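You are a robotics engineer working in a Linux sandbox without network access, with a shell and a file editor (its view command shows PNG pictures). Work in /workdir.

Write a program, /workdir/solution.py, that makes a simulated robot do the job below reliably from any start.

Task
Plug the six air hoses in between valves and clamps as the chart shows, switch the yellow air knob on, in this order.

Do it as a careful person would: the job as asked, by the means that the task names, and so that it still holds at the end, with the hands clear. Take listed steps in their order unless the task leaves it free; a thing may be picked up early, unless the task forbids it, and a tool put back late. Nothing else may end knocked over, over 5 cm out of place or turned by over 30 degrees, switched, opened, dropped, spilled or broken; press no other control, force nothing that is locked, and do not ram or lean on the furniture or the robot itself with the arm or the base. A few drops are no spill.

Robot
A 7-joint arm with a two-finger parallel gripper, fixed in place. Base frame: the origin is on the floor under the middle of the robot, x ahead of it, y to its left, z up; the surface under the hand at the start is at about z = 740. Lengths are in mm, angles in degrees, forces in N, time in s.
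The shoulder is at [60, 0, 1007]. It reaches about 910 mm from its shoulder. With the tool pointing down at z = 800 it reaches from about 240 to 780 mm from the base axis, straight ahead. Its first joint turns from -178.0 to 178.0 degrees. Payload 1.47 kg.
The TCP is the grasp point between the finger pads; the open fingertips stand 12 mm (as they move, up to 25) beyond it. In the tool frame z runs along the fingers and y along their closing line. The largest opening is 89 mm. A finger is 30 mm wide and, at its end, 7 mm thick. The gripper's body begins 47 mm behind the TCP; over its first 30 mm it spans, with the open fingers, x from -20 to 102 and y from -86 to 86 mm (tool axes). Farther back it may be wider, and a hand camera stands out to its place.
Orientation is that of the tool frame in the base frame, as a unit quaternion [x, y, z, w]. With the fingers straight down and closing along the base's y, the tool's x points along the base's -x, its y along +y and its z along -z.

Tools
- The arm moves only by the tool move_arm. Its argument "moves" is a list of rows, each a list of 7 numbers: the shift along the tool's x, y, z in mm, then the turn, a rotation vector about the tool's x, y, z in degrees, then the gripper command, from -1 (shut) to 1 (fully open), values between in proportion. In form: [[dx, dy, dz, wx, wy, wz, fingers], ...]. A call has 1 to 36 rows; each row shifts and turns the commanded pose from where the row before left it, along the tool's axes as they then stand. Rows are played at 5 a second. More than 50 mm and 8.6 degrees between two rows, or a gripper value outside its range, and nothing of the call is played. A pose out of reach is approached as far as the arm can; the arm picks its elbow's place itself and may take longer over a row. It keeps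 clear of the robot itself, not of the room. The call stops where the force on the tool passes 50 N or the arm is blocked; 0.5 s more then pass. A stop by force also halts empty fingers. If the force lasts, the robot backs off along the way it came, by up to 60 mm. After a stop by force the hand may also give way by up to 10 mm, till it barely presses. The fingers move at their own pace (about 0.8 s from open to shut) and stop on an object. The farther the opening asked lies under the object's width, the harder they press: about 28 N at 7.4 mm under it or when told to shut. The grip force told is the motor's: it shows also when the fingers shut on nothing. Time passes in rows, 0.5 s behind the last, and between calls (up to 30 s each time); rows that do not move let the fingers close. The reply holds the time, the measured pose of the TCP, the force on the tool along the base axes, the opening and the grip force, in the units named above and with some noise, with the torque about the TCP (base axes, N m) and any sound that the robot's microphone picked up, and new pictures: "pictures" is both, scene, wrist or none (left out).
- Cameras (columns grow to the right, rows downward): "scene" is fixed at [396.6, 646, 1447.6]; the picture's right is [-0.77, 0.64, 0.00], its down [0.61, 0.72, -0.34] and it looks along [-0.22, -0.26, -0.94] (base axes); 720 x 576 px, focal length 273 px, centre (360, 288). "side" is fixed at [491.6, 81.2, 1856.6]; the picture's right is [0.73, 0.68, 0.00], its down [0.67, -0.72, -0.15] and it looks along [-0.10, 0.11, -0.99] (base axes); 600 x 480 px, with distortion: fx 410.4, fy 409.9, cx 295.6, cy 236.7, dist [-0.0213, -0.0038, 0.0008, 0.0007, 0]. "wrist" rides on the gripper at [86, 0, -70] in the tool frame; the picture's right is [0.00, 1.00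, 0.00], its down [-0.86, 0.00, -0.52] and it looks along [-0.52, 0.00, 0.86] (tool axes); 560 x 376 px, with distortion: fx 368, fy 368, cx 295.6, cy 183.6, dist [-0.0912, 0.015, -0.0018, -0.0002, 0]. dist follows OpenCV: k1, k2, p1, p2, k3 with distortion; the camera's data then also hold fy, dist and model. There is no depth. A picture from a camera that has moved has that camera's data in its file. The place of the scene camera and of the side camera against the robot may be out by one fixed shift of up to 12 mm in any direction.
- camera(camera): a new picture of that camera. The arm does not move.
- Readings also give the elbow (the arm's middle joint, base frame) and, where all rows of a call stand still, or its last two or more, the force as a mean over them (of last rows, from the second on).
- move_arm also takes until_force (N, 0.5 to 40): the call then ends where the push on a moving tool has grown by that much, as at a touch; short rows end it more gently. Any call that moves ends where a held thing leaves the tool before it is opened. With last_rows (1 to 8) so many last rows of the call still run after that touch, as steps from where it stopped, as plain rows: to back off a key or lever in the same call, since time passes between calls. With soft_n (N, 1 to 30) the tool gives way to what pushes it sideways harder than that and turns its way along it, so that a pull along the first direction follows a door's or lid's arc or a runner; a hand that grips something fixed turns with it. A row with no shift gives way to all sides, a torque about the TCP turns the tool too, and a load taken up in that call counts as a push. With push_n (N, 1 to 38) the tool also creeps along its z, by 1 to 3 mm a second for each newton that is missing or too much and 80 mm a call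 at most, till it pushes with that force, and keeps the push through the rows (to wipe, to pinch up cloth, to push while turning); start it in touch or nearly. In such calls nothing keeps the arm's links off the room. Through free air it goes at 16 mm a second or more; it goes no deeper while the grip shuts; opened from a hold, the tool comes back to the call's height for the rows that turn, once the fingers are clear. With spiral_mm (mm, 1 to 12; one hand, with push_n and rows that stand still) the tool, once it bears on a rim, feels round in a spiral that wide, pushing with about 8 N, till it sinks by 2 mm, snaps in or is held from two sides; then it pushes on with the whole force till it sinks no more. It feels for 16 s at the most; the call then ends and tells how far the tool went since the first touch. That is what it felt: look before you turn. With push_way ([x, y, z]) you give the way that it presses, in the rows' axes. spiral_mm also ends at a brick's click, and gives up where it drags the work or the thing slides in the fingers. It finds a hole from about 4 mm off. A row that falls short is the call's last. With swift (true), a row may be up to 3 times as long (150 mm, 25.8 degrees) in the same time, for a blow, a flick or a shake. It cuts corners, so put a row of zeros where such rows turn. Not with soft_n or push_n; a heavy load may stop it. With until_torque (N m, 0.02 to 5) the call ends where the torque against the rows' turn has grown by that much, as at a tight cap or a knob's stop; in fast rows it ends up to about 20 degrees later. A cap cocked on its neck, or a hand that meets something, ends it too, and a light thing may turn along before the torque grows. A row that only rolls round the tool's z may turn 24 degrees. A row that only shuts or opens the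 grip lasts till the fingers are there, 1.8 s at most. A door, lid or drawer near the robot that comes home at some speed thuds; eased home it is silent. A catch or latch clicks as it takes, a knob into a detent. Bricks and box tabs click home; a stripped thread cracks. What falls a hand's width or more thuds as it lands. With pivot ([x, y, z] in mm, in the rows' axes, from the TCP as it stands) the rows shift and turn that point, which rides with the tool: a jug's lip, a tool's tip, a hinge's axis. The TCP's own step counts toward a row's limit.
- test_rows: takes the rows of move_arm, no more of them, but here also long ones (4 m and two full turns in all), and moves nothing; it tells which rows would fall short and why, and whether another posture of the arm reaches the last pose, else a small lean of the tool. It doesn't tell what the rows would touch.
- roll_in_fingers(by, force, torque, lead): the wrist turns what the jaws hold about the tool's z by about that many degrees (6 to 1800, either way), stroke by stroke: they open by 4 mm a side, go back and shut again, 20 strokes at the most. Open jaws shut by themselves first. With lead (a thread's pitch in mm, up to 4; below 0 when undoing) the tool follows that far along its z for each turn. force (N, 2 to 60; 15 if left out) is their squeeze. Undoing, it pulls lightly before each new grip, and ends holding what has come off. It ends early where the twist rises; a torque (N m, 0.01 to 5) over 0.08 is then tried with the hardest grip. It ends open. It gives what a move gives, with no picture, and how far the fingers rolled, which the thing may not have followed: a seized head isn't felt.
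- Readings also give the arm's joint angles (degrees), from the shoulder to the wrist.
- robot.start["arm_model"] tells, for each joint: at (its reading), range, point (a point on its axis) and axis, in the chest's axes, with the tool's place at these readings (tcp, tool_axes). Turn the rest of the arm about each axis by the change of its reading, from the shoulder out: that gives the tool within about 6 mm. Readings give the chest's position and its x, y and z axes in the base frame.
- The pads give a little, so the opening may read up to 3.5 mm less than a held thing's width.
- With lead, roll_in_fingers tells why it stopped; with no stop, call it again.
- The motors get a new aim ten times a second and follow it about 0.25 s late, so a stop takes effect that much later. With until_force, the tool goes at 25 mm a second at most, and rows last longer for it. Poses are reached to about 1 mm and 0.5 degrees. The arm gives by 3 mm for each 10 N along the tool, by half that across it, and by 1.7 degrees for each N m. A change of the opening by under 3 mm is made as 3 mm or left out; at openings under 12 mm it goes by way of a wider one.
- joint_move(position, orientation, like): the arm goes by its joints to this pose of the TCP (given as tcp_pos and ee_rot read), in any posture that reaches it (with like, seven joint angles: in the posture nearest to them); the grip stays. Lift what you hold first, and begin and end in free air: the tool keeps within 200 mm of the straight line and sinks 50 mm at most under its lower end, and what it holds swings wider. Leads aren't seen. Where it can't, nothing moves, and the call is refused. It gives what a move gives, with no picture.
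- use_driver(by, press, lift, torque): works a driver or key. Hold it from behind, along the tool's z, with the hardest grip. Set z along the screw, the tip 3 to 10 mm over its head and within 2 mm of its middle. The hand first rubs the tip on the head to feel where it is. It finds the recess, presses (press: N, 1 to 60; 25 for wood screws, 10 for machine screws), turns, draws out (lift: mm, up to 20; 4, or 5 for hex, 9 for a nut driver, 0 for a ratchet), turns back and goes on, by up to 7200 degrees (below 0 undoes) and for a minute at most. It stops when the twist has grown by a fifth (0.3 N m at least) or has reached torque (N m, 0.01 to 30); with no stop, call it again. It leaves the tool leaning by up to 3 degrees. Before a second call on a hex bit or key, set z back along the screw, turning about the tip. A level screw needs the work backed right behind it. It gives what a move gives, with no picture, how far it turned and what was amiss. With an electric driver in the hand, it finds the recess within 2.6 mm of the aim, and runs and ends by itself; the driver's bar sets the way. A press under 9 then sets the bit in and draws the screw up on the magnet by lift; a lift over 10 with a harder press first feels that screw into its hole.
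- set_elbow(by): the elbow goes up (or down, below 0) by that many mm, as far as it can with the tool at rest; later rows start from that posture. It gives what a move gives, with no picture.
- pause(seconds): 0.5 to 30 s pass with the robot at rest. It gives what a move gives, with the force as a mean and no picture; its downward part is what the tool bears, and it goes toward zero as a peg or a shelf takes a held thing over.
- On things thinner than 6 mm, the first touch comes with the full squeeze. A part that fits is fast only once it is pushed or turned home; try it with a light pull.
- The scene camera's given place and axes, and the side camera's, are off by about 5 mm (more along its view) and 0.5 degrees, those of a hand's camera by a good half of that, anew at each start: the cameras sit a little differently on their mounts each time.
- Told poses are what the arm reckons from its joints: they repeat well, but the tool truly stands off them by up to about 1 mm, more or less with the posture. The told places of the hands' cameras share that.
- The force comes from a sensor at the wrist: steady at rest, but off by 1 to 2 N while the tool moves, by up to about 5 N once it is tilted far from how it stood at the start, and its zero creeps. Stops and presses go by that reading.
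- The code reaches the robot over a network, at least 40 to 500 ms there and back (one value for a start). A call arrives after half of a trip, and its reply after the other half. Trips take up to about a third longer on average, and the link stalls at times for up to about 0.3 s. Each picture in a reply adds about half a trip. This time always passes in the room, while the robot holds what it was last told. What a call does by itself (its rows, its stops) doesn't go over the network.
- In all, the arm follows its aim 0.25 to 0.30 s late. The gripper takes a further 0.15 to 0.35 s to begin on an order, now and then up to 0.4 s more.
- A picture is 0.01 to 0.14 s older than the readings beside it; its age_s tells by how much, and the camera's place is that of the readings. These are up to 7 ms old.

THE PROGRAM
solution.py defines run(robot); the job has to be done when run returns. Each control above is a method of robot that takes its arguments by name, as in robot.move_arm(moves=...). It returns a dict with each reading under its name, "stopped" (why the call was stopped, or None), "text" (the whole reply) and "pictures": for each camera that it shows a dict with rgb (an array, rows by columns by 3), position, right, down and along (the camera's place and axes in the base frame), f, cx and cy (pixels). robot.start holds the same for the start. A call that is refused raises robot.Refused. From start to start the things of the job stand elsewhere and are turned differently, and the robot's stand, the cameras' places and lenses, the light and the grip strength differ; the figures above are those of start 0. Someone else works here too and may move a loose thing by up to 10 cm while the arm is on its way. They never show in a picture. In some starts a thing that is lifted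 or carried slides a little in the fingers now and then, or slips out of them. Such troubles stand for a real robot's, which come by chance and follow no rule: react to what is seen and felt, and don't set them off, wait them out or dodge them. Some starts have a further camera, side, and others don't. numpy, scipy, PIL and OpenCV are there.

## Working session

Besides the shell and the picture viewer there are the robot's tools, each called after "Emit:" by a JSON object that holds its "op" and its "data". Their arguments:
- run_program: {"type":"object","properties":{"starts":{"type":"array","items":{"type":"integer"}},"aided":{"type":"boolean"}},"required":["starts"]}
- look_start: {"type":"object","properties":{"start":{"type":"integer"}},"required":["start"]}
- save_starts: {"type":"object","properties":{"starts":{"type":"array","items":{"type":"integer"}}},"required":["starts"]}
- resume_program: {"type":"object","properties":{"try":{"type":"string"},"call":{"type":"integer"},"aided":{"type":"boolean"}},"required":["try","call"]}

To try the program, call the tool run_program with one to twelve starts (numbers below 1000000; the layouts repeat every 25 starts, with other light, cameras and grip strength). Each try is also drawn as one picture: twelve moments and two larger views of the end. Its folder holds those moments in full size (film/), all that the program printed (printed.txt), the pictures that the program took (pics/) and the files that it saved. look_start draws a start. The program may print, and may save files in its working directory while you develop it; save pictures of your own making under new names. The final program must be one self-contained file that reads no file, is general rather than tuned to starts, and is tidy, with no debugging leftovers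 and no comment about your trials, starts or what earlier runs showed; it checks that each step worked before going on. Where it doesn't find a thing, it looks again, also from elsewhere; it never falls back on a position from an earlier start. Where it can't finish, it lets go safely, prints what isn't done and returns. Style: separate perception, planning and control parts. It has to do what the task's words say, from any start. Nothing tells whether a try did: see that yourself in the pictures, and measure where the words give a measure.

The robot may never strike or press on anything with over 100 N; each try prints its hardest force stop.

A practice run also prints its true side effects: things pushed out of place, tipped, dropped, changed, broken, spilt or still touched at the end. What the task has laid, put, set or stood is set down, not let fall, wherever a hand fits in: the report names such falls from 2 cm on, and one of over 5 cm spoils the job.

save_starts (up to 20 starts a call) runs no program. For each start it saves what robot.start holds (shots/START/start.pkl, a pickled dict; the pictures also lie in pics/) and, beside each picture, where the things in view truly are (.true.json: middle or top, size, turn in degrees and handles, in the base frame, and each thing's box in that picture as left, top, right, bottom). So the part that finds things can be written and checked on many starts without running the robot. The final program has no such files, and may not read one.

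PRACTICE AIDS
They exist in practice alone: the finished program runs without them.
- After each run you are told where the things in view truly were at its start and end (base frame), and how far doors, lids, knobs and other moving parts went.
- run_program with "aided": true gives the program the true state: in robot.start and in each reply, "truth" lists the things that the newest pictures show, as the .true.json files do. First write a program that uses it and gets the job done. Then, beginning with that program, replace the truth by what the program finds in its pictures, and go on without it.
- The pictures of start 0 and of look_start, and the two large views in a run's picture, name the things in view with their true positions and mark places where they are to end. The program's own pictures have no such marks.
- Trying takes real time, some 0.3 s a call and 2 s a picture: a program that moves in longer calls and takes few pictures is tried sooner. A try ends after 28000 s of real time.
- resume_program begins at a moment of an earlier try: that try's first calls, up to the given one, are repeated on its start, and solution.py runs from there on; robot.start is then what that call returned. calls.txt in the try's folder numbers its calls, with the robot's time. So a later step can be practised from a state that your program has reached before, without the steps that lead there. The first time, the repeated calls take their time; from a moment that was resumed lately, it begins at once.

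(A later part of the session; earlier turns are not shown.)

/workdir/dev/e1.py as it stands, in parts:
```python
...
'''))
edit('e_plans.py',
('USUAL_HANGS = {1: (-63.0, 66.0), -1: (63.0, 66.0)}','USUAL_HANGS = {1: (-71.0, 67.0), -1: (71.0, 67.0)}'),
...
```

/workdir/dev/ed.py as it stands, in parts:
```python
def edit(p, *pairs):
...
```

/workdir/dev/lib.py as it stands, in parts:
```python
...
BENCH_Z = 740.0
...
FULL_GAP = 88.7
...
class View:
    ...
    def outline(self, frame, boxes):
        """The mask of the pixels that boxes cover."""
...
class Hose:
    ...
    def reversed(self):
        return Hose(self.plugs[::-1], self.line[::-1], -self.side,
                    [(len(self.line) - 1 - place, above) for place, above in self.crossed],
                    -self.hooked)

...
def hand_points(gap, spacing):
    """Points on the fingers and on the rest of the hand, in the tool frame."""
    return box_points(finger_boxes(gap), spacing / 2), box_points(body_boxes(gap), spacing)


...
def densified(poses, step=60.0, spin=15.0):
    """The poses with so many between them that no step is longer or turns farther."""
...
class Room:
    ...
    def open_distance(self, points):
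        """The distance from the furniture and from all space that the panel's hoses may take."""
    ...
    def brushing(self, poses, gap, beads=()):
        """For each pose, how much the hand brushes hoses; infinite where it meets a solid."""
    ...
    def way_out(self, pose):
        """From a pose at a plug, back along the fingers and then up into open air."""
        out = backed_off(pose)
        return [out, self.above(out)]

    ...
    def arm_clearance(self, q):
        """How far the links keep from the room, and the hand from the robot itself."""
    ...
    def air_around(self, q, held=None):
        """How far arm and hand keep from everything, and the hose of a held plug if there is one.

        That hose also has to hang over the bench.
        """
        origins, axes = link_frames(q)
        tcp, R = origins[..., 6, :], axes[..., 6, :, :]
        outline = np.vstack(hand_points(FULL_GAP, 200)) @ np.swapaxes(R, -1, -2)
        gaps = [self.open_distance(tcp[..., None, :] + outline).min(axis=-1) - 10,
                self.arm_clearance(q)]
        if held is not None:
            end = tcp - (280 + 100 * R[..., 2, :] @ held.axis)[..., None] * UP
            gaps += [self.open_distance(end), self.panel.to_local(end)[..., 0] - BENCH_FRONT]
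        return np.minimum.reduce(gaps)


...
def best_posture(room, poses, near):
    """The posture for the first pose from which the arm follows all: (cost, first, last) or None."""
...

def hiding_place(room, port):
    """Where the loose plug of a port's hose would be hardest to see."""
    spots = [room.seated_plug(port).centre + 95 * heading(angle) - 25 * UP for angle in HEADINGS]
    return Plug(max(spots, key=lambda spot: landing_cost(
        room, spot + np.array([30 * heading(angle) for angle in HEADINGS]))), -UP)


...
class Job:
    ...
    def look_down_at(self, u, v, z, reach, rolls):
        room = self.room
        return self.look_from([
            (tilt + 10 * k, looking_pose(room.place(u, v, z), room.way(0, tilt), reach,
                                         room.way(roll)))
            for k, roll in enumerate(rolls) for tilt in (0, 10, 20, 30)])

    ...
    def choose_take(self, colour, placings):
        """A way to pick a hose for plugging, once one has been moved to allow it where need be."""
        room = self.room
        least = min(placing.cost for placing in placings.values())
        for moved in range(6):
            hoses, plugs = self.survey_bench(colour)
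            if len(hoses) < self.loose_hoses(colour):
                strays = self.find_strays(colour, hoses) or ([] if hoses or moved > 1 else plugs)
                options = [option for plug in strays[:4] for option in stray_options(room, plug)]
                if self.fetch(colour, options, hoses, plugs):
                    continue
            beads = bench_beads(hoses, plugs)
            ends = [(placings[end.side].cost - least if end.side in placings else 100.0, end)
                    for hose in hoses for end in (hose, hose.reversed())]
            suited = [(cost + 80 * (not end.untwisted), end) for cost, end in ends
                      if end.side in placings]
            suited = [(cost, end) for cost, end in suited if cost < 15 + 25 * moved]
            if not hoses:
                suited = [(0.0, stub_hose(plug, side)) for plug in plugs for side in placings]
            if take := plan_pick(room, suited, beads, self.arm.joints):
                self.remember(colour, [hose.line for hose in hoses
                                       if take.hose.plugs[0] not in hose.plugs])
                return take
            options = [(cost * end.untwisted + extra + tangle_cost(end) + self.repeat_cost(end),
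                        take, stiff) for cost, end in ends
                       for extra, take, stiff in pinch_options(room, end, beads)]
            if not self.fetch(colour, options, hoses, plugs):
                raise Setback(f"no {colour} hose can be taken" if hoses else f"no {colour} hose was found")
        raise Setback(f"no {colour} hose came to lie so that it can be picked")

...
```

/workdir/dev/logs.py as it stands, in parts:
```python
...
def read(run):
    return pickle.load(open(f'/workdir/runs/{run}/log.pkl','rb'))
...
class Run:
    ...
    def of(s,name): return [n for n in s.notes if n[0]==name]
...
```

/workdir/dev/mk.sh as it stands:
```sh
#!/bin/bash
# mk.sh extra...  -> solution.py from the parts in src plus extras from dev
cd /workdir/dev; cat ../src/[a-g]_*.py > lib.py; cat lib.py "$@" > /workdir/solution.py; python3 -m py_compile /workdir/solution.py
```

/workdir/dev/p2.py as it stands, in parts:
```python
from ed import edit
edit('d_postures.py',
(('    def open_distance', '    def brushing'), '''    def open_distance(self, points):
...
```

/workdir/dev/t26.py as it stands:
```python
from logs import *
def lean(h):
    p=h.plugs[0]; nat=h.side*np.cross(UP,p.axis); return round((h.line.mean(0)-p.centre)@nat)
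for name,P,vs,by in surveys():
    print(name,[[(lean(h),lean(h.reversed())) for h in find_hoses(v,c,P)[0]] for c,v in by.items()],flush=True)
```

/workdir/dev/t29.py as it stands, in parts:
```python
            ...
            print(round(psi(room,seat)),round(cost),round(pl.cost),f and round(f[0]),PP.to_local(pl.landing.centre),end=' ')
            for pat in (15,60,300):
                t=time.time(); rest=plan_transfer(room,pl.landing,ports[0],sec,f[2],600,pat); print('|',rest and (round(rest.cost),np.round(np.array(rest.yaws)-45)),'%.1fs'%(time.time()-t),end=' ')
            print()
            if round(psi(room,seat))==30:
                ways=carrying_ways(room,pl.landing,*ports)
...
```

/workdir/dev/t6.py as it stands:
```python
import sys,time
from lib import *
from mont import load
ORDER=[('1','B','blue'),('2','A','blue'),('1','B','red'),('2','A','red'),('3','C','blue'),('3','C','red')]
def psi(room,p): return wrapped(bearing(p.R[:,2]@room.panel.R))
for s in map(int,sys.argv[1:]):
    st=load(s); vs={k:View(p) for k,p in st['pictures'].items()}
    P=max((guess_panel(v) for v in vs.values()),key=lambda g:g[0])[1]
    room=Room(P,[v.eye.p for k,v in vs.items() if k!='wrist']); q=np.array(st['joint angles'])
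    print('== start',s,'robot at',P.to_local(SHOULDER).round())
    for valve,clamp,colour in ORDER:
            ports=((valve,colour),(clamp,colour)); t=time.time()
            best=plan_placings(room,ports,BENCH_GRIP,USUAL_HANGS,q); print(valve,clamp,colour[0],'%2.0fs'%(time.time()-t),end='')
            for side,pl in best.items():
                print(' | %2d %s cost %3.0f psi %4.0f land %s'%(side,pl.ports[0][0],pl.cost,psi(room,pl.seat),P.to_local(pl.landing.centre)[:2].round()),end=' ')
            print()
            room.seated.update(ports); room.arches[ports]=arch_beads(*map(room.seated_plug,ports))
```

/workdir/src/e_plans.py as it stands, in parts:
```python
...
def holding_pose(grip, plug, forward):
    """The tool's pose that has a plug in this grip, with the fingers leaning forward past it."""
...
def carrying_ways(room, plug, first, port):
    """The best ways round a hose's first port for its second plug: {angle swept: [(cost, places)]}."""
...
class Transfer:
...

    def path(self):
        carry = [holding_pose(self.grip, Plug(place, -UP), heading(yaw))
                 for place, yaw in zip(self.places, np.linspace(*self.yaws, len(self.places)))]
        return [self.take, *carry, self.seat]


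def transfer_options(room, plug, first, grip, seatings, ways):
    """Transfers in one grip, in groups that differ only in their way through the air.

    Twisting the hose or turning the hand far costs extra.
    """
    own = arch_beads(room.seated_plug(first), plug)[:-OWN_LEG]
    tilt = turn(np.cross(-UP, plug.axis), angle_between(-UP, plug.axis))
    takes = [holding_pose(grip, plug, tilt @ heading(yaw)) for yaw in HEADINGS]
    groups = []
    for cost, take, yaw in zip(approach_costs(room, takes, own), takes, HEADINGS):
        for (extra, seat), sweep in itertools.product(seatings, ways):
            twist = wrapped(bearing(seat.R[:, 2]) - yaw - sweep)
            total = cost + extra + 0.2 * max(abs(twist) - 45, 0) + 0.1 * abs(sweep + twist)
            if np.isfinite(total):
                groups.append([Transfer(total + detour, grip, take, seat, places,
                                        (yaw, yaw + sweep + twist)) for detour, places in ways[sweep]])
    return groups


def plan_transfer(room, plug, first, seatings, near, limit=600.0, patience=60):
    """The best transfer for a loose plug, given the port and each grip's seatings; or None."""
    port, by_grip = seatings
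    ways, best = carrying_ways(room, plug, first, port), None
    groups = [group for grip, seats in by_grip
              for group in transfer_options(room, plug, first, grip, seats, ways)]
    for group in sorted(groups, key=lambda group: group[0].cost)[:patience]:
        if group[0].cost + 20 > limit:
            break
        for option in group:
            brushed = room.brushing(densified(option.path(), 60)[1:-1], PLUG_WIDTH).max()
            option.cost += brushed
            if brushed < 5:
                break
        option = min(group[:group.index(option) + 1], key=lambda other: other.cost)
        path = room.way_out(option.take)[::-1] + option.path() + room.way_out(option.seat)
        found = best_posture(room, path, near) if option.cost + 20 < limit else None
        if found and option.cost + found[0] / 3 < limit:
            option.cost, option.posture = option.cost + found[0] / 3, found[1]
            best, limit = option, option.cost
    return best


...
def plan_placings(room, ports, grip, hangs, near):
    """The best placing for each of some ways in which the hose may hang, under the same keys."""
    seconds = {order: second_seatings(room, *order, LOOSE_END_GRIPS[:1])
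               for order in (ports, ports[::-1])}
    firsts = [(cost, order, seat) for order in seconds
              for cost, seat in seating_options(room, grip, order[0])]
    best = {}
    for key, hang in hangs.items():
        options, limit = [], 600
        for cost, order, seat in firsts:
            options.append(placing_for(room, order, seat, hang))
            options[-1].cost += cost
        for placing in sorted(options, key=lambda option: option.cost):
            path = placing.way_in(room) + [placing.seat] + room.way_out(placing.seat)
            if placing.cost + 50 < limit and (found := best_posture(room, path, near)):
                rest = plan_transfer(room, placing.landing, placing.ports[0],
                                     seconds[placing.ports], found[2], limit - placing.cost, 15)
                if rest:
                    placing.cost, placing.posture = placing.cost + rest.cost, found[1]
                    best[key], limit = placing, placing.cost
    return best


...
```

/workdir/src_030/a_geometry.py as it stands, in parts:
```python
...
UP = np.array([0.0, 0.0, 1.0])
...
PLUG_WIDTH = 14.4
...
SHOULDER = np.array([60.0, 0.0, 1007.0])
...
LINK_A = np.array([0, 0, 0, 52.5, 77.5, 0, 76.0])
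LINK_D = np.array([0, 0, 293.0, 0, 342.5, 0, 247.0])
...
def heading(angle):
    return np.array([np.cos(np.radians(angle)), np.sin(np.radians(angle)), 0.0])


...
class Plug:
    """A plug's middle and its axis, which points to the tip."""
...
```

```bash
cd /workdir; cat src/a_geometry.py
```

```text
"""Plug six air hoses in between valves and clamps as the chart shows, then turn the air on.

Lengths are in mm, angles in degrees, forces in N. The file has five parts: the known shapes of
robot and panel, perception, planning, control, and the job itself.
"""
import copy
import itertools
from collections import Counter
from dataclasses import dataclass
from functools import cached_property, lru_cache

import cv2
import numpy as np
from scipy.optimize import least_squares
from scipy.sparse.csgraph import dijkstra
from scipy.spatial.transform import Rotation

# =================================================================================================
# Shapes and kinematics
# =================================================================================================

UP = np.array([0.0, 0.0, 1.0])
BENCH_Z = 740.0

# The panel's frame: u runs from the valves to the clamps, v to the left, z is the base frame's.
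VALVES = {"1": 48.0, "2": 0.0, "3": -48.0}
CLAMPS = {"A": 112.0, "B": 0.0, "C": -112.0}
PORTS = {(name, colour): np.array([u, v, 791.3])
         for name, v in VALVES.items() for colour, u in (("red", -70.0), ("blue", -32.0))}
PORTS.update({(name, colour): np.array([u, v, 790.0])
              for name, v in CLAMPS.items() for colour, u in (("red", 103.0), ("blue", 33.0))})
KNOB = np.array([-62.0, -130.0, 806.0])
KNOB_WIDTH = 12.0

# Solid parts as (u from, u to, v from, v to, z from, z to).
KNOB_HANDLE = (-82, -42, -150, -110, 770, 807)
PANEL_PARTS = [(-118, 172, -170, 170, 700, 750), (-90, -12, -76, 76, 700, 764),
               (-86, -38, -154, -106, 700, 777), (-68, -56, -106, -76, 700, 768),
               (-70, 260, -188, -170, 700, 751)]
for _v in VALVES.values():
    PANEL_PARTS += [(-89, -13, _v - 20, _v + 20, 700, 791), (-113, -89, _v - 12, _v + 12, 700, 783)]
for _v in CLAMPS.values():
    PANEL_PARTS += [(18, 118, _v - 18, _v + 18, 700, 790), (118, 140, _v - 6, _v + 6, 700, 777),
                    (136, 153, _v - 7, _v + 7, 700, 819), (136, 178, _v - 7, _v + 7, 804, 819)]
CLAMP_ROW = (18, 153, -130, 130, 700, 790)
PLATE_MIDDLE = (-114, 168, -166, 166, 749, 750)
BENCH_FRONT = -212.0
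CHART_FOOT = 185.0

# Parts of the panel that share a colour with the plugs.
PAINTED = {colour: [(u - 15, u + 15, v - 15, v + 15, z - 1, z + 1)
                    for (_, tint), (u, v, z) in PORTS.items() if tint == colour]
           for colour in ("red", "blue")}
PAINTED["red"] += [(132, 182, v - 11, v + 11, 762, 823) for v in CLAMPS.values()]
PAINTED["brass"] = [(-90, -34, -158, -102, 748, 810), (-71, -53, -106, -74, 752, 772)]

# A plug from hose to tip: (station from, station to, radius, whether it is brass).
PLUG_PARTS = [(-40.0, -23.0, 3.0, False), (-23.0, -18.5, 5.3, False), (-18.5, 1.0, 7.0, False),
              (1.0, 9.0, 7.5, True), (9.0, 21.0, 3.3, True), (21.0, 23.0, 2.2, True)]
PLUG_TIP = 23.0
PLUG_WIDTH = 14.4
SEATED_HEIGHT = 8.0
LYING_Z = BENCH_Z + 8.0
HOSE_RADIUS = 3.0
HOSE_LENGTH = 378.0
# How far a resting hose turns in each of 30 steps from a plug to the top of its bend.
HOSE_BENDS = np.interp(np.arange(30), [12, 19, 23, 29], [0.0, 1.2, 11.0, 11.5])

FULL_GAP = 88.7
LENS_PLACE = np.array([86.0, 0.0, -70.0])
LENS_AXES = np.array([[0.0, 1.0, 0.0], [-0.856, 0.0, -0.517], [-0.517, 0.0, 0.856]])

SHOULDER = np.array([60.0, 0.0, 1007.0])
MAST = np.array([-99.0, 174.0])
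LINK_TWIST = np.radians([0, -90, 90, 90, 90, 90, -90])
LINK_A = np.array([0, 0, 0, 52.5, 77.5, 0, 76.0])
LINK_D = np.array([0, 0, 293.0, 0, 342.5, 0, 247.0])
JOINT_SIGN = np.array([1, 1, 1, -1, 1, 1, 1])
JOINT_ZERO = np.array([0, 0, 0, 180, 0, 0, 0])
JOINT_RANGE = np.array([[-175.0, 175], [-116, 118], [-175, 175], [-3, 181], [-175, 175],
                        [-95, 178], [-175, 175]])


def unit(v):
    v = np.asarray(v, float)
    return v / (np.linalg.norm(v, axis=-1, keepdims=True) + 1e-12)


def distance(a, b):
    return np.linalg.norm(np.asarray(a) - b, axis=-1)


def segment_points(a, b, count):
    shares = np.linspace(0, 1, count)[:, None]
    return a[..., None, :] + shares * (b - a)[..., None, :]


def heading(angle):
    return np.array([np.cos(np.radians(angle)), np.sin(np.radians(angle)), 0.0])


def bearing(v):
    return np.degrees(np.arctan2(v[..., 1], v[..., 0]))


def wrapped(angle):
    return (angle + 180.0) % 360.0 - 180.0


def angle_between(a, b):
    return np.degrees(np.arccos(np.clip(np.sum(unit(a) * unit(b), axis=-1), -1, 1)))


def turn(axis, angle):
    return Rotation.from_rotvec(unit(axis) * np.radians(angle)).as_matrix()


def across(axis, upward=UP):
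    """Two unit vectors square to an axis and to each other, the first also square to upward."""
    first = unit(np.cross(axis, upward if abs(axis @ upward) < 0.99 else np.roll(upward, 1)))
    return first, np.cross(axis, first)


@dataclass
class Pose:
    """A place and the axes (columns) of the tool or of the panel, in the base frame."""
    p: np.ndarray
    R: np.ndarray

    def shifted(self, by):
        return Pose(self.p + by, self.R)

    def raised(self, by):
        return self.shifted(by * UP)

    def turned(self, R, about):
        return Pose(about + R @ (self.p - about), R @ self.R)

    def to_world(self, points):
        return np.asarray(points) @ self.R.T + self.p

    def to_local(self, points):
        return (np.asarray(points) - self.p) @ self.R

    def turn_to(self, other):
        return Rotation.from_matrix(other.R @ self.R.T).as_rotvec(degrees=True)

    def towards(self, other, share):
        part = Rotation.from_rotvec(share * self.turn_to(other), degrees=True).as_matrix()
        return Pose(self.p + share * (other.p - self.p), part @ self.R)


@dataclass(eq=False)
class Plug:
    """A plug's middle and its axis, which points to the tip."""
    centre: np.ndarray
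    axis: np.ndarray

    def at(self, station):
        return self.centre + np.multiply.outer(station, self.axis)

    def to_world(self, pose):
        return Plug(pose.to_world(self.centre), pose.R @ self.axis)

    def to_local(self, pose):
        return Plug(pose.to_local(self.centre), self.axis @ pose.R)


def fingertip_z(gap):
    return -30.0 + np.sqrt(55.0 ** 2 - (gap / 2 - 8.85) ** 2)


def finger_boxes(gap):
    """Pad and shank of both fingers as (x from, x to, y from, y to, z from, z to), tool frame."""
    y, z = gap / 2, fingertip_z(gap)
    one = [(-15, 15, y, y + 7, z - 19, z), (-15, 15, y, y + 13, z - 42, z - 19)]
    return one + [(a, b, -d, -c, e, f) for a, b, c, d, e, f in one]


def body_boxes(gap):
    """Knuckles, housing, the block on its back, the camera and its strut, tool frame."""
    y, z = gap / 2, fingertip_z(gap)
    return [(-15, 15, y, y + 28, -62, z - 42), (-15, 15, -y - 28, -y, -62, z - 42),
            (-12, 12, -y - 46, y + 46, -90, -45), (-24, 24, -48, 48, -85, -47),
            (-37, 37, -50, 50, -185, -85), (-59, -30, -22, 22, -127, -85),
            (74, 107, -21, 21, -100, -64), (35, 80, -7, 7, -130, -90)]


def box_distance(points, boxes):
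    """Signed distance of each point to the nearest box."""
    boxes = np.asarray(boxes, float)
    best = np.full(points.shape[:-1], np.inf)
    for low, high in zip(boxes[:, 0::2], boxes[:, 1::2]):
        d = np.maximum(low - points, points - high)
        outside = np.sqrt(np.sum(np.maximum(d, 0) ** 2, axis=-1))
        best = np.minimum(best, outside + np.minimum(d.max(axis=-1), 0))
    return best


def box_range(frame, boxes, eye, rays):
    """How far each ray goes from the eye till it meets one of a frame's boxes."""
    boxes, ways = np.asarray(boxes, float), (rays @ frame.R)[:, None] + 1e-9
    low, high = ((boxes[:, k::2] - frame.to_local(eye)) / ways for k in (0, 1))
    enter, leave = np.minimum(low, high).max(axis=-1), np.maximum(low, high).min(axis=-1)
    return np.where((enter < leave) & (leave > 0), enter, np.inf).min(axis=-1)


def box_points(boxes, spacing):
    """A lattice of points on the faces of boxes."""
    points = []
    for box in boxes:
        ticks = [np.linspace(a, b, int(np.ceil((b - a) / spacing)) + 1)
                 for a, b in zip(box[0::2], box[1::2])]
        lattice = np.stack(np.meshgrid(*ticks), axis=-1).reshape(-1, 3)
        points.append(lattice[box_distance(lattice, [box]) > -1e-6])
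    return np.vstack(points)


def link_turn(joint, angle):
    c, s, one = np.cos(angle), np.sin(angle), np.ones_like(angle)
    ct, st = np.cos(LINK_TWIST[joint]), np.sin(LINK_TWIST[joint])
    rows = [c, -s, 0 * one, s * ct, c * ct, -st * one, s * st, c * st, ct * one]
    return np.stack(rows, axis=-1).reshape(np.shape(angle) + (3, 3))


def link_frames(q):
    """Origins and axes of the seven links for joint angles q; the last link is the tool."""
    q = np.radians(np.asarray(q, float) * JOINT_SIGN + JOINT_ZERO)
    p, R = SHOULDER, np.broadcast_to(np.eye(3), q.shape[:-1] + (3, 3))
    origins, axes = [], []
    for joint in range(7):
        p = p + R[..., 0] * LINK_A[joint]
        R = R @ link_turn(joint, q[..., joint])
        p = p + R[..., 2] * LINK_D[joint]
        origins.append(p)
        axes.append(R)
    return np.stack(origins, axis=-2), np.stack(axes, axis=-3)


def joint_margin(q):
    return np.minimum(q - JOINT_RANGE[:, 0], JOINT_RANGE[:, 1] - q).min(axis=-1)


def inverse_kinematics(pose):
    """Joint angles that reach a pose, for a sweep of the last joint."""
    q7 = np.radians(np.arange(-170.0, 171.0, 2.5))
    R6 = pose.R @ np.swapaxes(link_turn(6, q7), -1, -2)
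    wrist = pose.p - pose.R[:, 2] * LINK_D[6] - R6[..., 0] * LINK_A[6]
    shoulder = np.einsum("nji,nj->ni", R6, SHOULDER - wrist)
    upper, fore = np.hypot(LINK_A[3], LINK_D[2]), np.hypot(LINK_A[4], LINK_D[4])
    with np.errstate(invalid="ignore", divide="ignore"):
        bend = np.arccos((upper ** 2 + fore ** 2 - np.sum(shoulder ** 2, 1)) / (2 * upper * fore))
        q4 = bend - np.arctan2(LINK_A[3], LINK_D[2]) - np.arctan2(LINK_A[4], LINK_D[4])
        radial = -LINK_A[3] * np.cos(q4) - LINK_D[2] * np.sin(q4) - LINK_A[4]
        axial = -LINK_A[3] * np.sin(q4) + LINK_D[2] * np.cos(q4) - LINK_D[4]
        roll = np.arcsin(shoulder[:, 2] / radial)
    found = []
    for q5 in (roll, np.pi - roll):
        q6 = np.arctan2(axial, radial * np.cos(q5)) - np.arctan2(shoulder[:, 1], shoulder[:, 0])
        R3 = R6 @ np.swapaxes(link_turn(3, q4) @ link_turn(4, q5) @ link_turn(5, q6), -1, -2)
        for side in (1, -1):
            q1 = np.arctan2(side * R3[:, 1, 2], side * R3[:, 0, 2])
            q2 = side * np.arccos(np.clip(R3[:, 2, 2], -1, 1))
            q3 = np.arctan2(side * R3[:, 2, 1], -side * R3[:, 2, 0])
            found.append(np.column_stack([q1, q2, q3, q4, q5, q6, q7]))
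    q = np.degrees(np.vstack(found))
    q = wrapped((q[np.isfinite(q).all(axis=1)] - JOINT_ZERO) * JOINT_SIGN)
    return q[joint_margin(q) > 5]


def track(q, poses):
    """Follow poses from each of the postures q with the least joint motion.

    Returns the joint angles (pose, posture, joint) and which postures never fell short.
    """
    q, trail = np.array(q, float), []
    kept = np.ones(len(q), bool)
    for pose in poses:
        for _ in range(3):
            origins, axes = link_frames(q)
            miss = Rotation.from_matrix(pose.R @ np.swapaxes(axes[:, 6], 1, 2)).as_rotvec()
            error = np.hstack([pose.p - origins[:, 6], 200 * miss])
            spin = axes[..., 2] * JOINT_SIGN[:, None]
            jacobian = np.concatenate([np.cross(spin, origins[:, 6:] - origins), 200 * spin], 2)
            normal = np.swapaxes(jacobian, 1, 2) @ jacobian + 25 * np.eye(6)
            q = q + np.degrees(jacobian @ np.linalg.solve(normal, error[..., None]))[..., 0]
        kept &= (np.linalg.norm(error, axis=1) < 2) & (joint_margin(q) > 5)
        trail.append(q)
    return np.array(trail), kept
```

```bash
cd /workdir/dev; python3 - <<'EOF'
from ed import edit
edit('a_geometry.py',
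('''JOINT_SIGN = ''','''UPPER_ARM, FOREARM = np.hypot(LINK_A[3], LINK_D[2]), np.hypot(LINK_A[4], LINK_D[4])
JOINT_SIGN = '''),
('''    upper, fore = np.hypot(LINK_A[3], LINK_D[2]), np.hypot(LINK_A[4], LINK_D[4])
    with np.errstate(invalid="ignore", divide="ignore"):
        bend = np.arccos((upper ** 2 + fore ** 2 - np.sum(shoulder ** 2, 1)) / (2 * upper * fore))
''','''    with np.errstate(invalid="ignore", divide="ignore"):
        bend = np.arccos((UPPER_ARM ** 2 + FOREARM ** 2 - np.sum(shoulder ** 2, 1))
                         / (2 * UPPER_ARM * FOREARM))
'''),
('''def inverse_kinematics(pose):''','''def spare_reach(shoulder):
    """How much longer the arm is than it need be, given the shoulder's place in the tool frame."""
    x, y, z = np.moveaxis(shoulder, -1, 0)
    return UPPER_ARM + FOREARM - np.hypot(z + LINK_D[6], np.hypot(x, y) - LINK_A[6])


def inverse_kinematics(pose):'''))
edit('e_plans.py',
(('    def path(self):','def transfer_options'),'''    def path(self):
        carry = [holding_pose(self.grip, Plug(place, -UP), heading(yaw))
                 for place, yaw in zip(self.places, np.linspace(*self.yaws, len(self.places)))]
        return [self.take, *carry, self.seat]

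    def within_reach(self):
        turns = np.linspace(*self.yaws, len(self.places)) - self.yaws[1]
        around = Rotation.from_rotvec(-np.outer(turns, UP), degrees=True).apply(SHOULDER - self.places)
        return spare_reach(around @ self.seat.R + self.grip.centre).min() > 5


'''),
(('def plan_transfer(','@dataclass\nclass Placing'),'''def plan_transfer(room, plug, first, seatings, near, limit=600.0, patience=150):
    """The best transfer for a loose plug, given the port and each grip's seatings; or None."""
    port, by_grip = seatings
    ways, best = carrying_ways(room, plug, first, port), None
    groups = [group for grip, seats in by_grip
              for group in transfer_options(room, plug, first, grip, seats, ways)]
    groups = ([option for option in group if option.within_reach()]
              for group in sorted(groups, key=lambda group: group[0].cost))
    for group in itertools.islice(filter(None, groups), patience):
        if group[0].cost + 20 > limit:
            break
        for option in group:
            brushed = room.brushing(densified(option.path(), 60)[1:-1], PLUG_WIDTH).max()
            option.cost += brushed
            if brushed < 5:
                break
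        option = min(group[:group.index(option) + 1], key=lambda other: other.cost)
        path = room.way_out(option.take)[::-1] + option.path() + room.way_out(option.seat)
        found = best_posture(room, path, near) if option.cost + 20 < limit else None
        if found and option.cost + found[0] / 3 < limit:
            option.cost, option.posture = option.cost + found[0] / 3, found[1]
            best, limit = option, option.cost
    return best


'''),
('limit - placing.cost, 15)','limit - placing.cost, 30)'))
EOF
./mk.sh tap.py; sed -i 's/(15,60,300)/(15,30,150)/; s/if round(psi(room,seat))==30:/if 0:/' t29.py; python3 t29.py;  (python3 t6.py 10 > /tmp/a.txt & python3 t6.py 14 > /tmp/b.txt; wait); cat /tmp/a.txt /tmp/b.txt
```

```text
0 12 57 27 [-15.9 113.3 773. ] | (127, array([270., 255.])) 0.3s | (127, array([270., 255.])) 0.3s | (127, array([270., 255.])) 0.4s 
15 11 24 37 [-31.3 119.4 773. ] | (130, array([285., 255.])) 0.5s | (130, array([285., 255.])) 0.5s | (130, array([285., 255.])) 0.4s 
30 1 7 60 [-45.9 119.7 773. ] | None 1.2s | (135, array([300., 255.])) 1.8s | (135, array([300., 255.])) 1.8s 
45 0 22 49 [-64.  113.6 773. ] | None 1.2s | None 2.0s | (138, array([ -45., -105.])) 2.3s 
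60 0 53 47 [-79.9 103.1 773. ] | None 0.9s | (137, array([15., 90.])) 1.7s | (137, array([15., 90.])) 1.8s 
75 0 91 47 [-88.7  91.4 773. ] | None 0.9s | (168, array([300., 405.])) 1.7s | (152, array([ -45., -105.])) 2.1s 
== start 10 robot at [-585.   54. 1007.]
1 B b  7s |  1 1 cost 335 psi   90 land [29. 75.]  | -1 1 cost 143 psi   30 land [-46. 120.] 
2 A b  6s |  1 2 cost 521 psi  105 land [20. 42.]  | -1 A cost 175 psi  -15 land [ 74. 173.] 
1 B r  4s |  1 1 cost 214 psi  -90 land [-139.   24.]  | -1 1 cost 193 psi   45 land [-102.  114.] 
2 A r  3s | -1 2 cost 159 psi   90 land [-139.   24.] 
3 C b  4s |  1 C cost 117 psi  -15 land [  38. -185.]  | -1 C cost 420 psi   15 land [ 32. -45.] 
3 C r  6s | -1 3 cost 425 psi   90 land [-139.  -24.] 
== start 14 robot at [-523.  173. 1007.]
1 B b  4s |  1 1 cost 196 psi -150 land [-87.  96.]  | -1 1 cost 123 psi   30 land [-46. 120.] 
2 A b  6s |  1 A cost 101 psi -120 land [-36. 130.]  | -1 A cost 144 psi  -15 land [ 74. 173.] 
1 B r  5s |  1 1 cost 207 psi  -90 land [-139.   24.]  | -1 1 cost 191 psi   30 land [-84. 120.] 
2 A r  3s | -1 2 cost 158 psi   90 land [-139.   24.] 
3 C b  5s |  1 C cost 121 psi  -15 land [  38. -185.]  | -1 C cost 415 psi   15 land [ 32. -45.] 
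3 C r  5s | -1 3 cost 424 psi   90 land [-139.  -24.] 
```

```bash
cd /workdir/dev; cat > t30.py <<'EOF'
from logs import *
import glob,os,sys
ok=[]
for d in sorted(glob.glob('/workdir/runs/'+sys.argv[1])):
    log,_=read(os.path.basename(d)); last=None
    for i,(n,kw,r) in enumerate(log):
        if n=='joint_move':
            if 'refused' in r: print(os.path.basename(d),i,np.round(last).astype(int),'->',np.round(kw['like']).astype(int),np.round(kw['position']),r['refused'][:70])
            else: ok.append([*kw['like'],*kw['position']])
        if 'joint angles' in r: last=r['joint angles']
ok=np.array(ok); print(len(ok)); print(np.percentile(ok,[0,1,5,50,95,99,100],axis=0))
EOF
python3 t30.py '030*'
```

```text
030_start10 329 [-16  29  60 152 -80  74 -18] -> [ -35   46   98  169 -105   76  -37] [248. 243. 783.] it found no way there; nothing moved
030_start10 330 [-16  29  60 152 -80  74 -18] -> [-25  37  79 160 -93  75 -27] [293. 167. 741.] it found no way there; nothing moved
030_start10 332 [-18  31  67 156 -85  73 -23] -> [-25  37  79 160 -93  75 -27] [293. 167. 741.] it found no way there; nothing moved
030_start11 100 [68 25  1 59  0 96 38] -> [ 76  25  -7  51 -29 124 -63] [ 323.  398. 1182.] it found no way there; nothing moved
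030_start12 111 [ 139  -19  -46  129   97  -12 -111] -> [116 -12 -31 113  48  38 -92] [  57.  575. 1198.] it found no way there; nothing moved
030_start12 112 [ 139  -19  -46  129   97  -12 -111] -> [ 127  -16  -39  121   73   13 -101] [ 111.  584. 1185.] it found no way there; nothing moved
030_start14 99 [150 -16 -74  96 -16  89  17] -> [ 143  -50  -57  105  -71   83 -125] [ 446.  373. 1182.] it found no way there; nothing moved
030_start14 187 [ 88  24 -88 114  75  22 -59] -> [ 77 -27 -89 114  30  72 -98] [ 527.   -2. 1054.] it found no way there; nothing moved
861
[[-114.2  -72.3 -116.    28.6 -147.8  -68.2 -162.5   57.4  -85.9  736.5]
 [ -84.4  -63.7  -93.8   38.1 -126.8    9.  -150.   108.2  -40.   840.8]
 [ -54.7  -51.3  -70.9   47.7  -73.    34.5 -132.5  164.5   33.1  860.1]
 [  35.7   14.3    6.8   98.2   -4.6   78.7   20.   382.7  310.4 1039. ]
 [ 111.9   50.4   90.3  153.7   60.4  113.2  132.5  668.9  561.1 1184. ]
 [ 145.1   62.   118.1  163.7   81.6  127.9  150.   718.6  595.5 1245.8]
 [ 154.3   70.3  145.8  173.6  151.1  144.1  162.5  809.3  630.4 1353.9]]
```

```bash
cd /workdir/dev; python3 - <<'EOF'
from ed import edit
edit('d_postures.py',
('''        outline = np.vstack(hand_points(FULL_GAP, 200)) @ np.swapaxes(R, -1, -2)
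        gaps = [self.open_distance(tcp[..., None, :] + outline).min(axis=-1) - 10,
                self.arm_clearance(q)]
''','''        outline = tcp[..., None, :] + np.vstack(hand_points(FULL_GAP, 200)) @ np.swapaxes(R, -1, -2)
        gaps = [self.open_distance(outline).min(axis=-1) - 10, self.arm_clearance(q),
                outline[..., 2].min(axis=-1) - BENCH_Z - 45]
'''))
edit('g_job.py',
('''        room = self.room
        least = min(placing.cost for placing in placings.values())
        for moved in range(6):''','''        room = self.room
        for moved in range(6):'''),
(('            ends = [(placings[end.side].cost - least','            suited = [(cost + 80'),'''            ends = rated_ends(hoses, placings)
'''))
edit('e_plans.py',
('def hiding_place(','''def rated_ends(hoses, placings):
    """Each hose from either plug, with how much worse than the best it is to begin there."""
    ends = [end for hose in hoses for end in (hose, hose.reversed())]
    costs = [placings[end.side].cost + 6 * end.warp if end.side in placings else np.inf
             for end in ends]
    return [(min(cost - min(costs), 200.0), end) for cost, end in zip(costs, ends)]


def hiding_place('''))
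EOF
./mk.sh tap.py; sed -n '/def choose_take/,/def seat_plug/p' lib.py; python3 t26.py 2>&1 | tail -30
```

```text
    def choose_take(self, colour, placings):
        """A way to pick a hose for plugging, once one has been moved to allow it where need be."""
        room = self.room
        for moved in range(6):
            hoses, plugs = self.survey_bench(colour)
            if len(hoses) < self.loose_hoses(colour):
                strays = self.find_strays(colour, hoses) or ([] if hoses or moved > 1 else plugs)
                options = [option for plug in strays[:4] for option in stray_options(room, plug)]
                if self.fetch(colour, options, hoses, plugs):
                    continue
            beads = bench_beads(hoses, plugs)
            ends = rated_ends(hoses, placings)
            suited = [(cost + 80 * (not end.untwisted), end) for cost, end in ends
                      if end.side in placings]
            suited = [(cost, end) for cost, end in suited if cost < 15 + 25 * moved]
            if not hoses:
                suited = [(0.0, stub_hose(plug, side)) for plug in plugs for side in placings]
            if take := plan_pick(room, suited, beads, self.arm.joints):
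                self.remember(colour, [hose.line for hose in hoses
                                       if take.hose.plugs[0] not in hose.plugs])
                return take
            options = [(cost * end.untwisted + extra + tangle_cost(end) + self.repeat_cost(end),
                        take, stiff) for cost, end in ends
                       for extra, take, stiff in pinch_options(room, end, beads)]
            if not self.fetch(colour, options, hoses, plugs):
                raise Setback(f"no {colour} hose can be taken" if hoses else f"no {colour} hose was found")
        raise Setback(f"no {colour} hose came to lie so that it can be picked")

    def seat_plug(self, colour, port, grip, seat):
1 [[(30, 23), (25, 28), (14, 28)], [(34, 19), (28, 16), (27, 25)]]
13 [[(26, 33), (29, 26), (25, 17)], [(30, 23), (23, 18), (23, 29)]]
17 [[(25, 27), (31, 35), (24, 23)], [(28, 23), (6, 20), (23, 23)]]
8 [[(23, 28), (25, 18), (7, -6)], [(31, 22), (17, 18), (21, 30)]]
0 [[(24, 18), (19, 23), (21, 19)], [(24, 30), (34, 29), (25, 29)]]
15 [[(19, 25), (19, 25), (29, 30)], [(26, 26), (24, 30), (26, 31)]]
19 [[(22, 30), (28, 24), (23, 28)], [(27, 21), (25, 27), (23, 13)]]
2 [[(21, 22), (23, 34), (-2, 10)], [(31, 23), (26, 25), (26, 23)]]
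20 [[(8, 14), (17, 32)], [(22, 21), (21, 33), (6, 23)]]
21 [[(17, 21), (31, 30), (27, 28)], [(28, 24), (32, 22), (17, 14)]]
22 [[(32, 28), (26, 26)], [(21, 22), (19, 34)]]
23 [[(20, 28), (27, 34)], [(19, 31), (21, 21), (17, 16)]]
24 [[(31, 29), (28, 34), (25, 27)], [(29, 21), (28, 26), (21, 20)]]
31 [[(33, 23), (32, 31), (30, 24)], [(20, 25), (25, 22)]]
4 [[(22, 29), (27, 24), (24, 18)], [(27, 24), (29, 33)]]
9 [[(21, 22), (26, 24), (25, 33)], [(29, 22), (27, 33)]]
```

```bash
cd /workdir/dev; cat t25.py; python3 t25.py '030*' | sort -k3,3n | head -30
```

```text
from logs import *
import glob,os
def lean(h):
    p=h.plugs[0]; nat=h.side*np.cross(UP,p.axis); d=h.line-p.centre
    return d.mean(0)@nat, -d.mean(0)@p.axis, d[-1]@nat, -d[-1]@p.axis
for d in sorted(glob.glob('/workdir/runs/02[67]_*')+glob.glob('/workdir/runs/03*')):
    r=Run(os.path.basename(d)); out=[]
    for n in r.of('plug_in_first'):
        pk=[m for m in r.of('plan_pick') if n[1]<=m[1]<=n[4] and m[3]]
        sp=[m for m in r.of('seat_plug') if n[1]<=m[1]<=n[4]]
        if not pk or not sp: continue
        take=pk[-1][3]; side=take.hose.side; seat=sp[0][2][4]; port=sp[0][2][2]
        g=[m for m in r.of('grasp') if n[1]<=m[1]<=n[4]][-1]; grip=pinched(g[3])
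        pi=[i for i in range(g[4]-1,sp[0][1]) if r.log[i][0]=='pause'][0]; h=r.pose(pi).to_world(grip.centre)
        ts=[(np.array(t['centre'])-h,t['tilt']) for t in r.log[pi][2].get('truth',[]) if 'plug' in t['name'] and port[1] in t['name'] and t['centre'][2]>803]
        ts=[t for t in ts if 40<np.linalg.norm(t[0])<300]
        hang='%.0f r%.0f d%.0f t%.0f'%(-side*wrapped(bearing(ts[0][0])-bearing(seat.R[:,2])),np.hypot(*ts[0][0][:2]),-ts[0][0][2],ts[0][1]) if ts else '-'
        f=[m for m in r.of('plan_transfer') if m[1]>=n[4]]; land=''
        if f and n[3] is None:
            p=f[0][2][1]; e=p.centre-r.P.to_world(PORTS[port]); land='L %.0f r%.0f t%.0f c%s'%(-side*wrapped(bearing(e)-bearing(seat.R[:,2])),np.hypot(*e[:2]),angle_between(p.axis,-UP),f[0][3] and round(f[0][3].cost))
        if r.name>='03': out.append('%s [%.0f %.0f %.0f %.0f] %s %s'%(port[0]+port[1][0],*lean(take.hose),hang,land))
    if out: print(r.name[4:],' | '.join(out))
start10 1b [17 116 50 27] 63 r62 d135 t17 L 76 r64 t5 c110 | Ab [39 115 93 25] 65 r74 d132 t12 L 78 r79 t5 c119 | 1r [31 113 53 20] 55 r80 d140 t13 L 46 r66 t18 c187 | 2r [28 124 108 52] - L 78 r69 t7 c98 | Cb [30 118 85 32] 72 r79 d126 t11 L 73 r78 t6 c67 | 3r [20 120 78 38] 62 r82 d139 t11 L 73 r71 t8 c273
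start11 1b [33 113 53 20] 66 r74 d134 t13 L 70 r65 t5 c95 | Ab [46 111 53 21] 81 r83 d152 t7 L 97 r87 t15 c58 | 1r [32 113 52 21] 66 r75 d133 t12 L 76 r68 t4 c145 | 2r [26 114 52 23] 71 r73 d131 t13 L 75 r73 t4 c91 | Cb [31 113 53 20] 70 r74 d130 t13 L 73 r77 t2 c66 | 3r [25 119 95 39] - L 74 r66 t8 c102
start12 1b [31 113 52 20] 68 r74 d138 t13 L 79 r62 t5 c67 | Ab [35 116 95 28] 66 r77 d134 t12 L 77 r72 t3 c114 | 1r [28 114 52 23] 71 r70 d132 t14 L 80 r63 t8 c96 | 2r [26 119 90 37] 63 r74 d133 t13 L 71 r63 t9 c235 | Cb [34 117 75 28] 63 r77 d138 t13 L 69 r79 t1 c79 | 3r [40 116 100 28] - L 79 r69 t7 c97
start14 1b [28 114 54 22] 68 r82 d135 t11 L 71 r72 t7 c106 | Ab [21 117 53 27] 66 r72 d132 t13 L 75 r72 t3 c112 | 1r [25 118 93 36] 58 r73 d129 t12 L 67 r71 t7 c139 | 2r [33 118 93 34] 70 r74 d132 t13 L 80 r70 t7 c96 | Cb [23 115 52 24] 45 r50 d128 t21 L 65 r80 t4 c76 | 3r [39 115 90 26] - L 77 r68 t7 c279
start15 1b [34 115 93 27] 76 r74 d133 t12 L 75 r100 t9 c85 | Ab [31 117 91 31] 53 r75 d140 t13 L 69 r84 t4 c110 | 1r [28 118 83 32] - L 67 r71 t11 c104 | 2r [20 126 95 58] 58 r70 d123 t12 L 64 r65 t10 c109 | Cb [-5 117 -38 29] -2 r78 d150 t13 L 15 r77 t15 c150 | 3r [32 113 56 21] 75 r75 d132 t12 L 83 r59 t10 cNone
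start16 1b [21 115 51 25] 72 r73 d129 t13 L 74 r72 t5 c96 | Ab [-26 100 76 64] -78 r52 d91 t28 L -66 r40 t39 cNone
start18 1b [28 115 53 25] 67 r73 d133 t13 L 77 r61 t7 c62 | Ab [36 111 54 18] 69 r74 d133 t13 L 73 r63 t7 c66 | 1r [17 125 72 48] 75 r75 d134 t12 L 80 r63 t6 c91 | 2r [23 120 87 40] 62 r75 d137 t13 L 69 r68 t7 c106 | Cb [32 110 50 14] 74 r74 d132 t13 L 76 r76 t3 c66 | 3r [34 117 94 32] - L 82 r72 t6 c101
start19 1b [25 114 52 23] 65 r76 d134 t13 L 65 r67 t11 c80 | Ab [32 118 97 33] 71 r74 d133 t13 L 92 r79 t13 c66 | 1r [24 114 51 23] 73 r72 d131 t13 L 82 r81 t4 c90 | 2r [32 118 89 33] 72 r73 d132 t12 L 80 r69 t7 c87 | Cb [29 116 84 28] 67 r75 d135 t13 L 71 r78 t4 c69 | 3r [24 117 66 28] - L 79 r73 t6 c97
```

```bash
cd /workdir/dev; ./mk.sh tap.py; python3 - <<'EOF'
from logs import *
r=Run('030_start16')
for n in r.of('find_hoses')[:6]:
    print(n[1],[(round(h.warp),round(h.reversed().warp),h.side,h.untwisted) for h in n[3][0]])
pl=r.of('plan_placings')[1][3]
print([(round(c),e.side) for c,e in rated_ends(r.of('find_hoses')[2][3][0],pl)])
EOF
```

```text
13 [(0, 0, -1, np.True_), (0, 0, 1, np.True_), (44, 0, -1, np.True_)]
86 [(0, 0, 1, np.True_)]
88 [(0, 0, 1, np.True_), (44, 0, -1, np.True_)]
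96 [(0, 0, -1, np.True_), (0, 0, 1, np.False_)]
111 [(0, 40, 1, np.True_), (0, 0, -1, np.True_)]
[(200, 1), (0, -1), (200, -1), (200, 1)]
```

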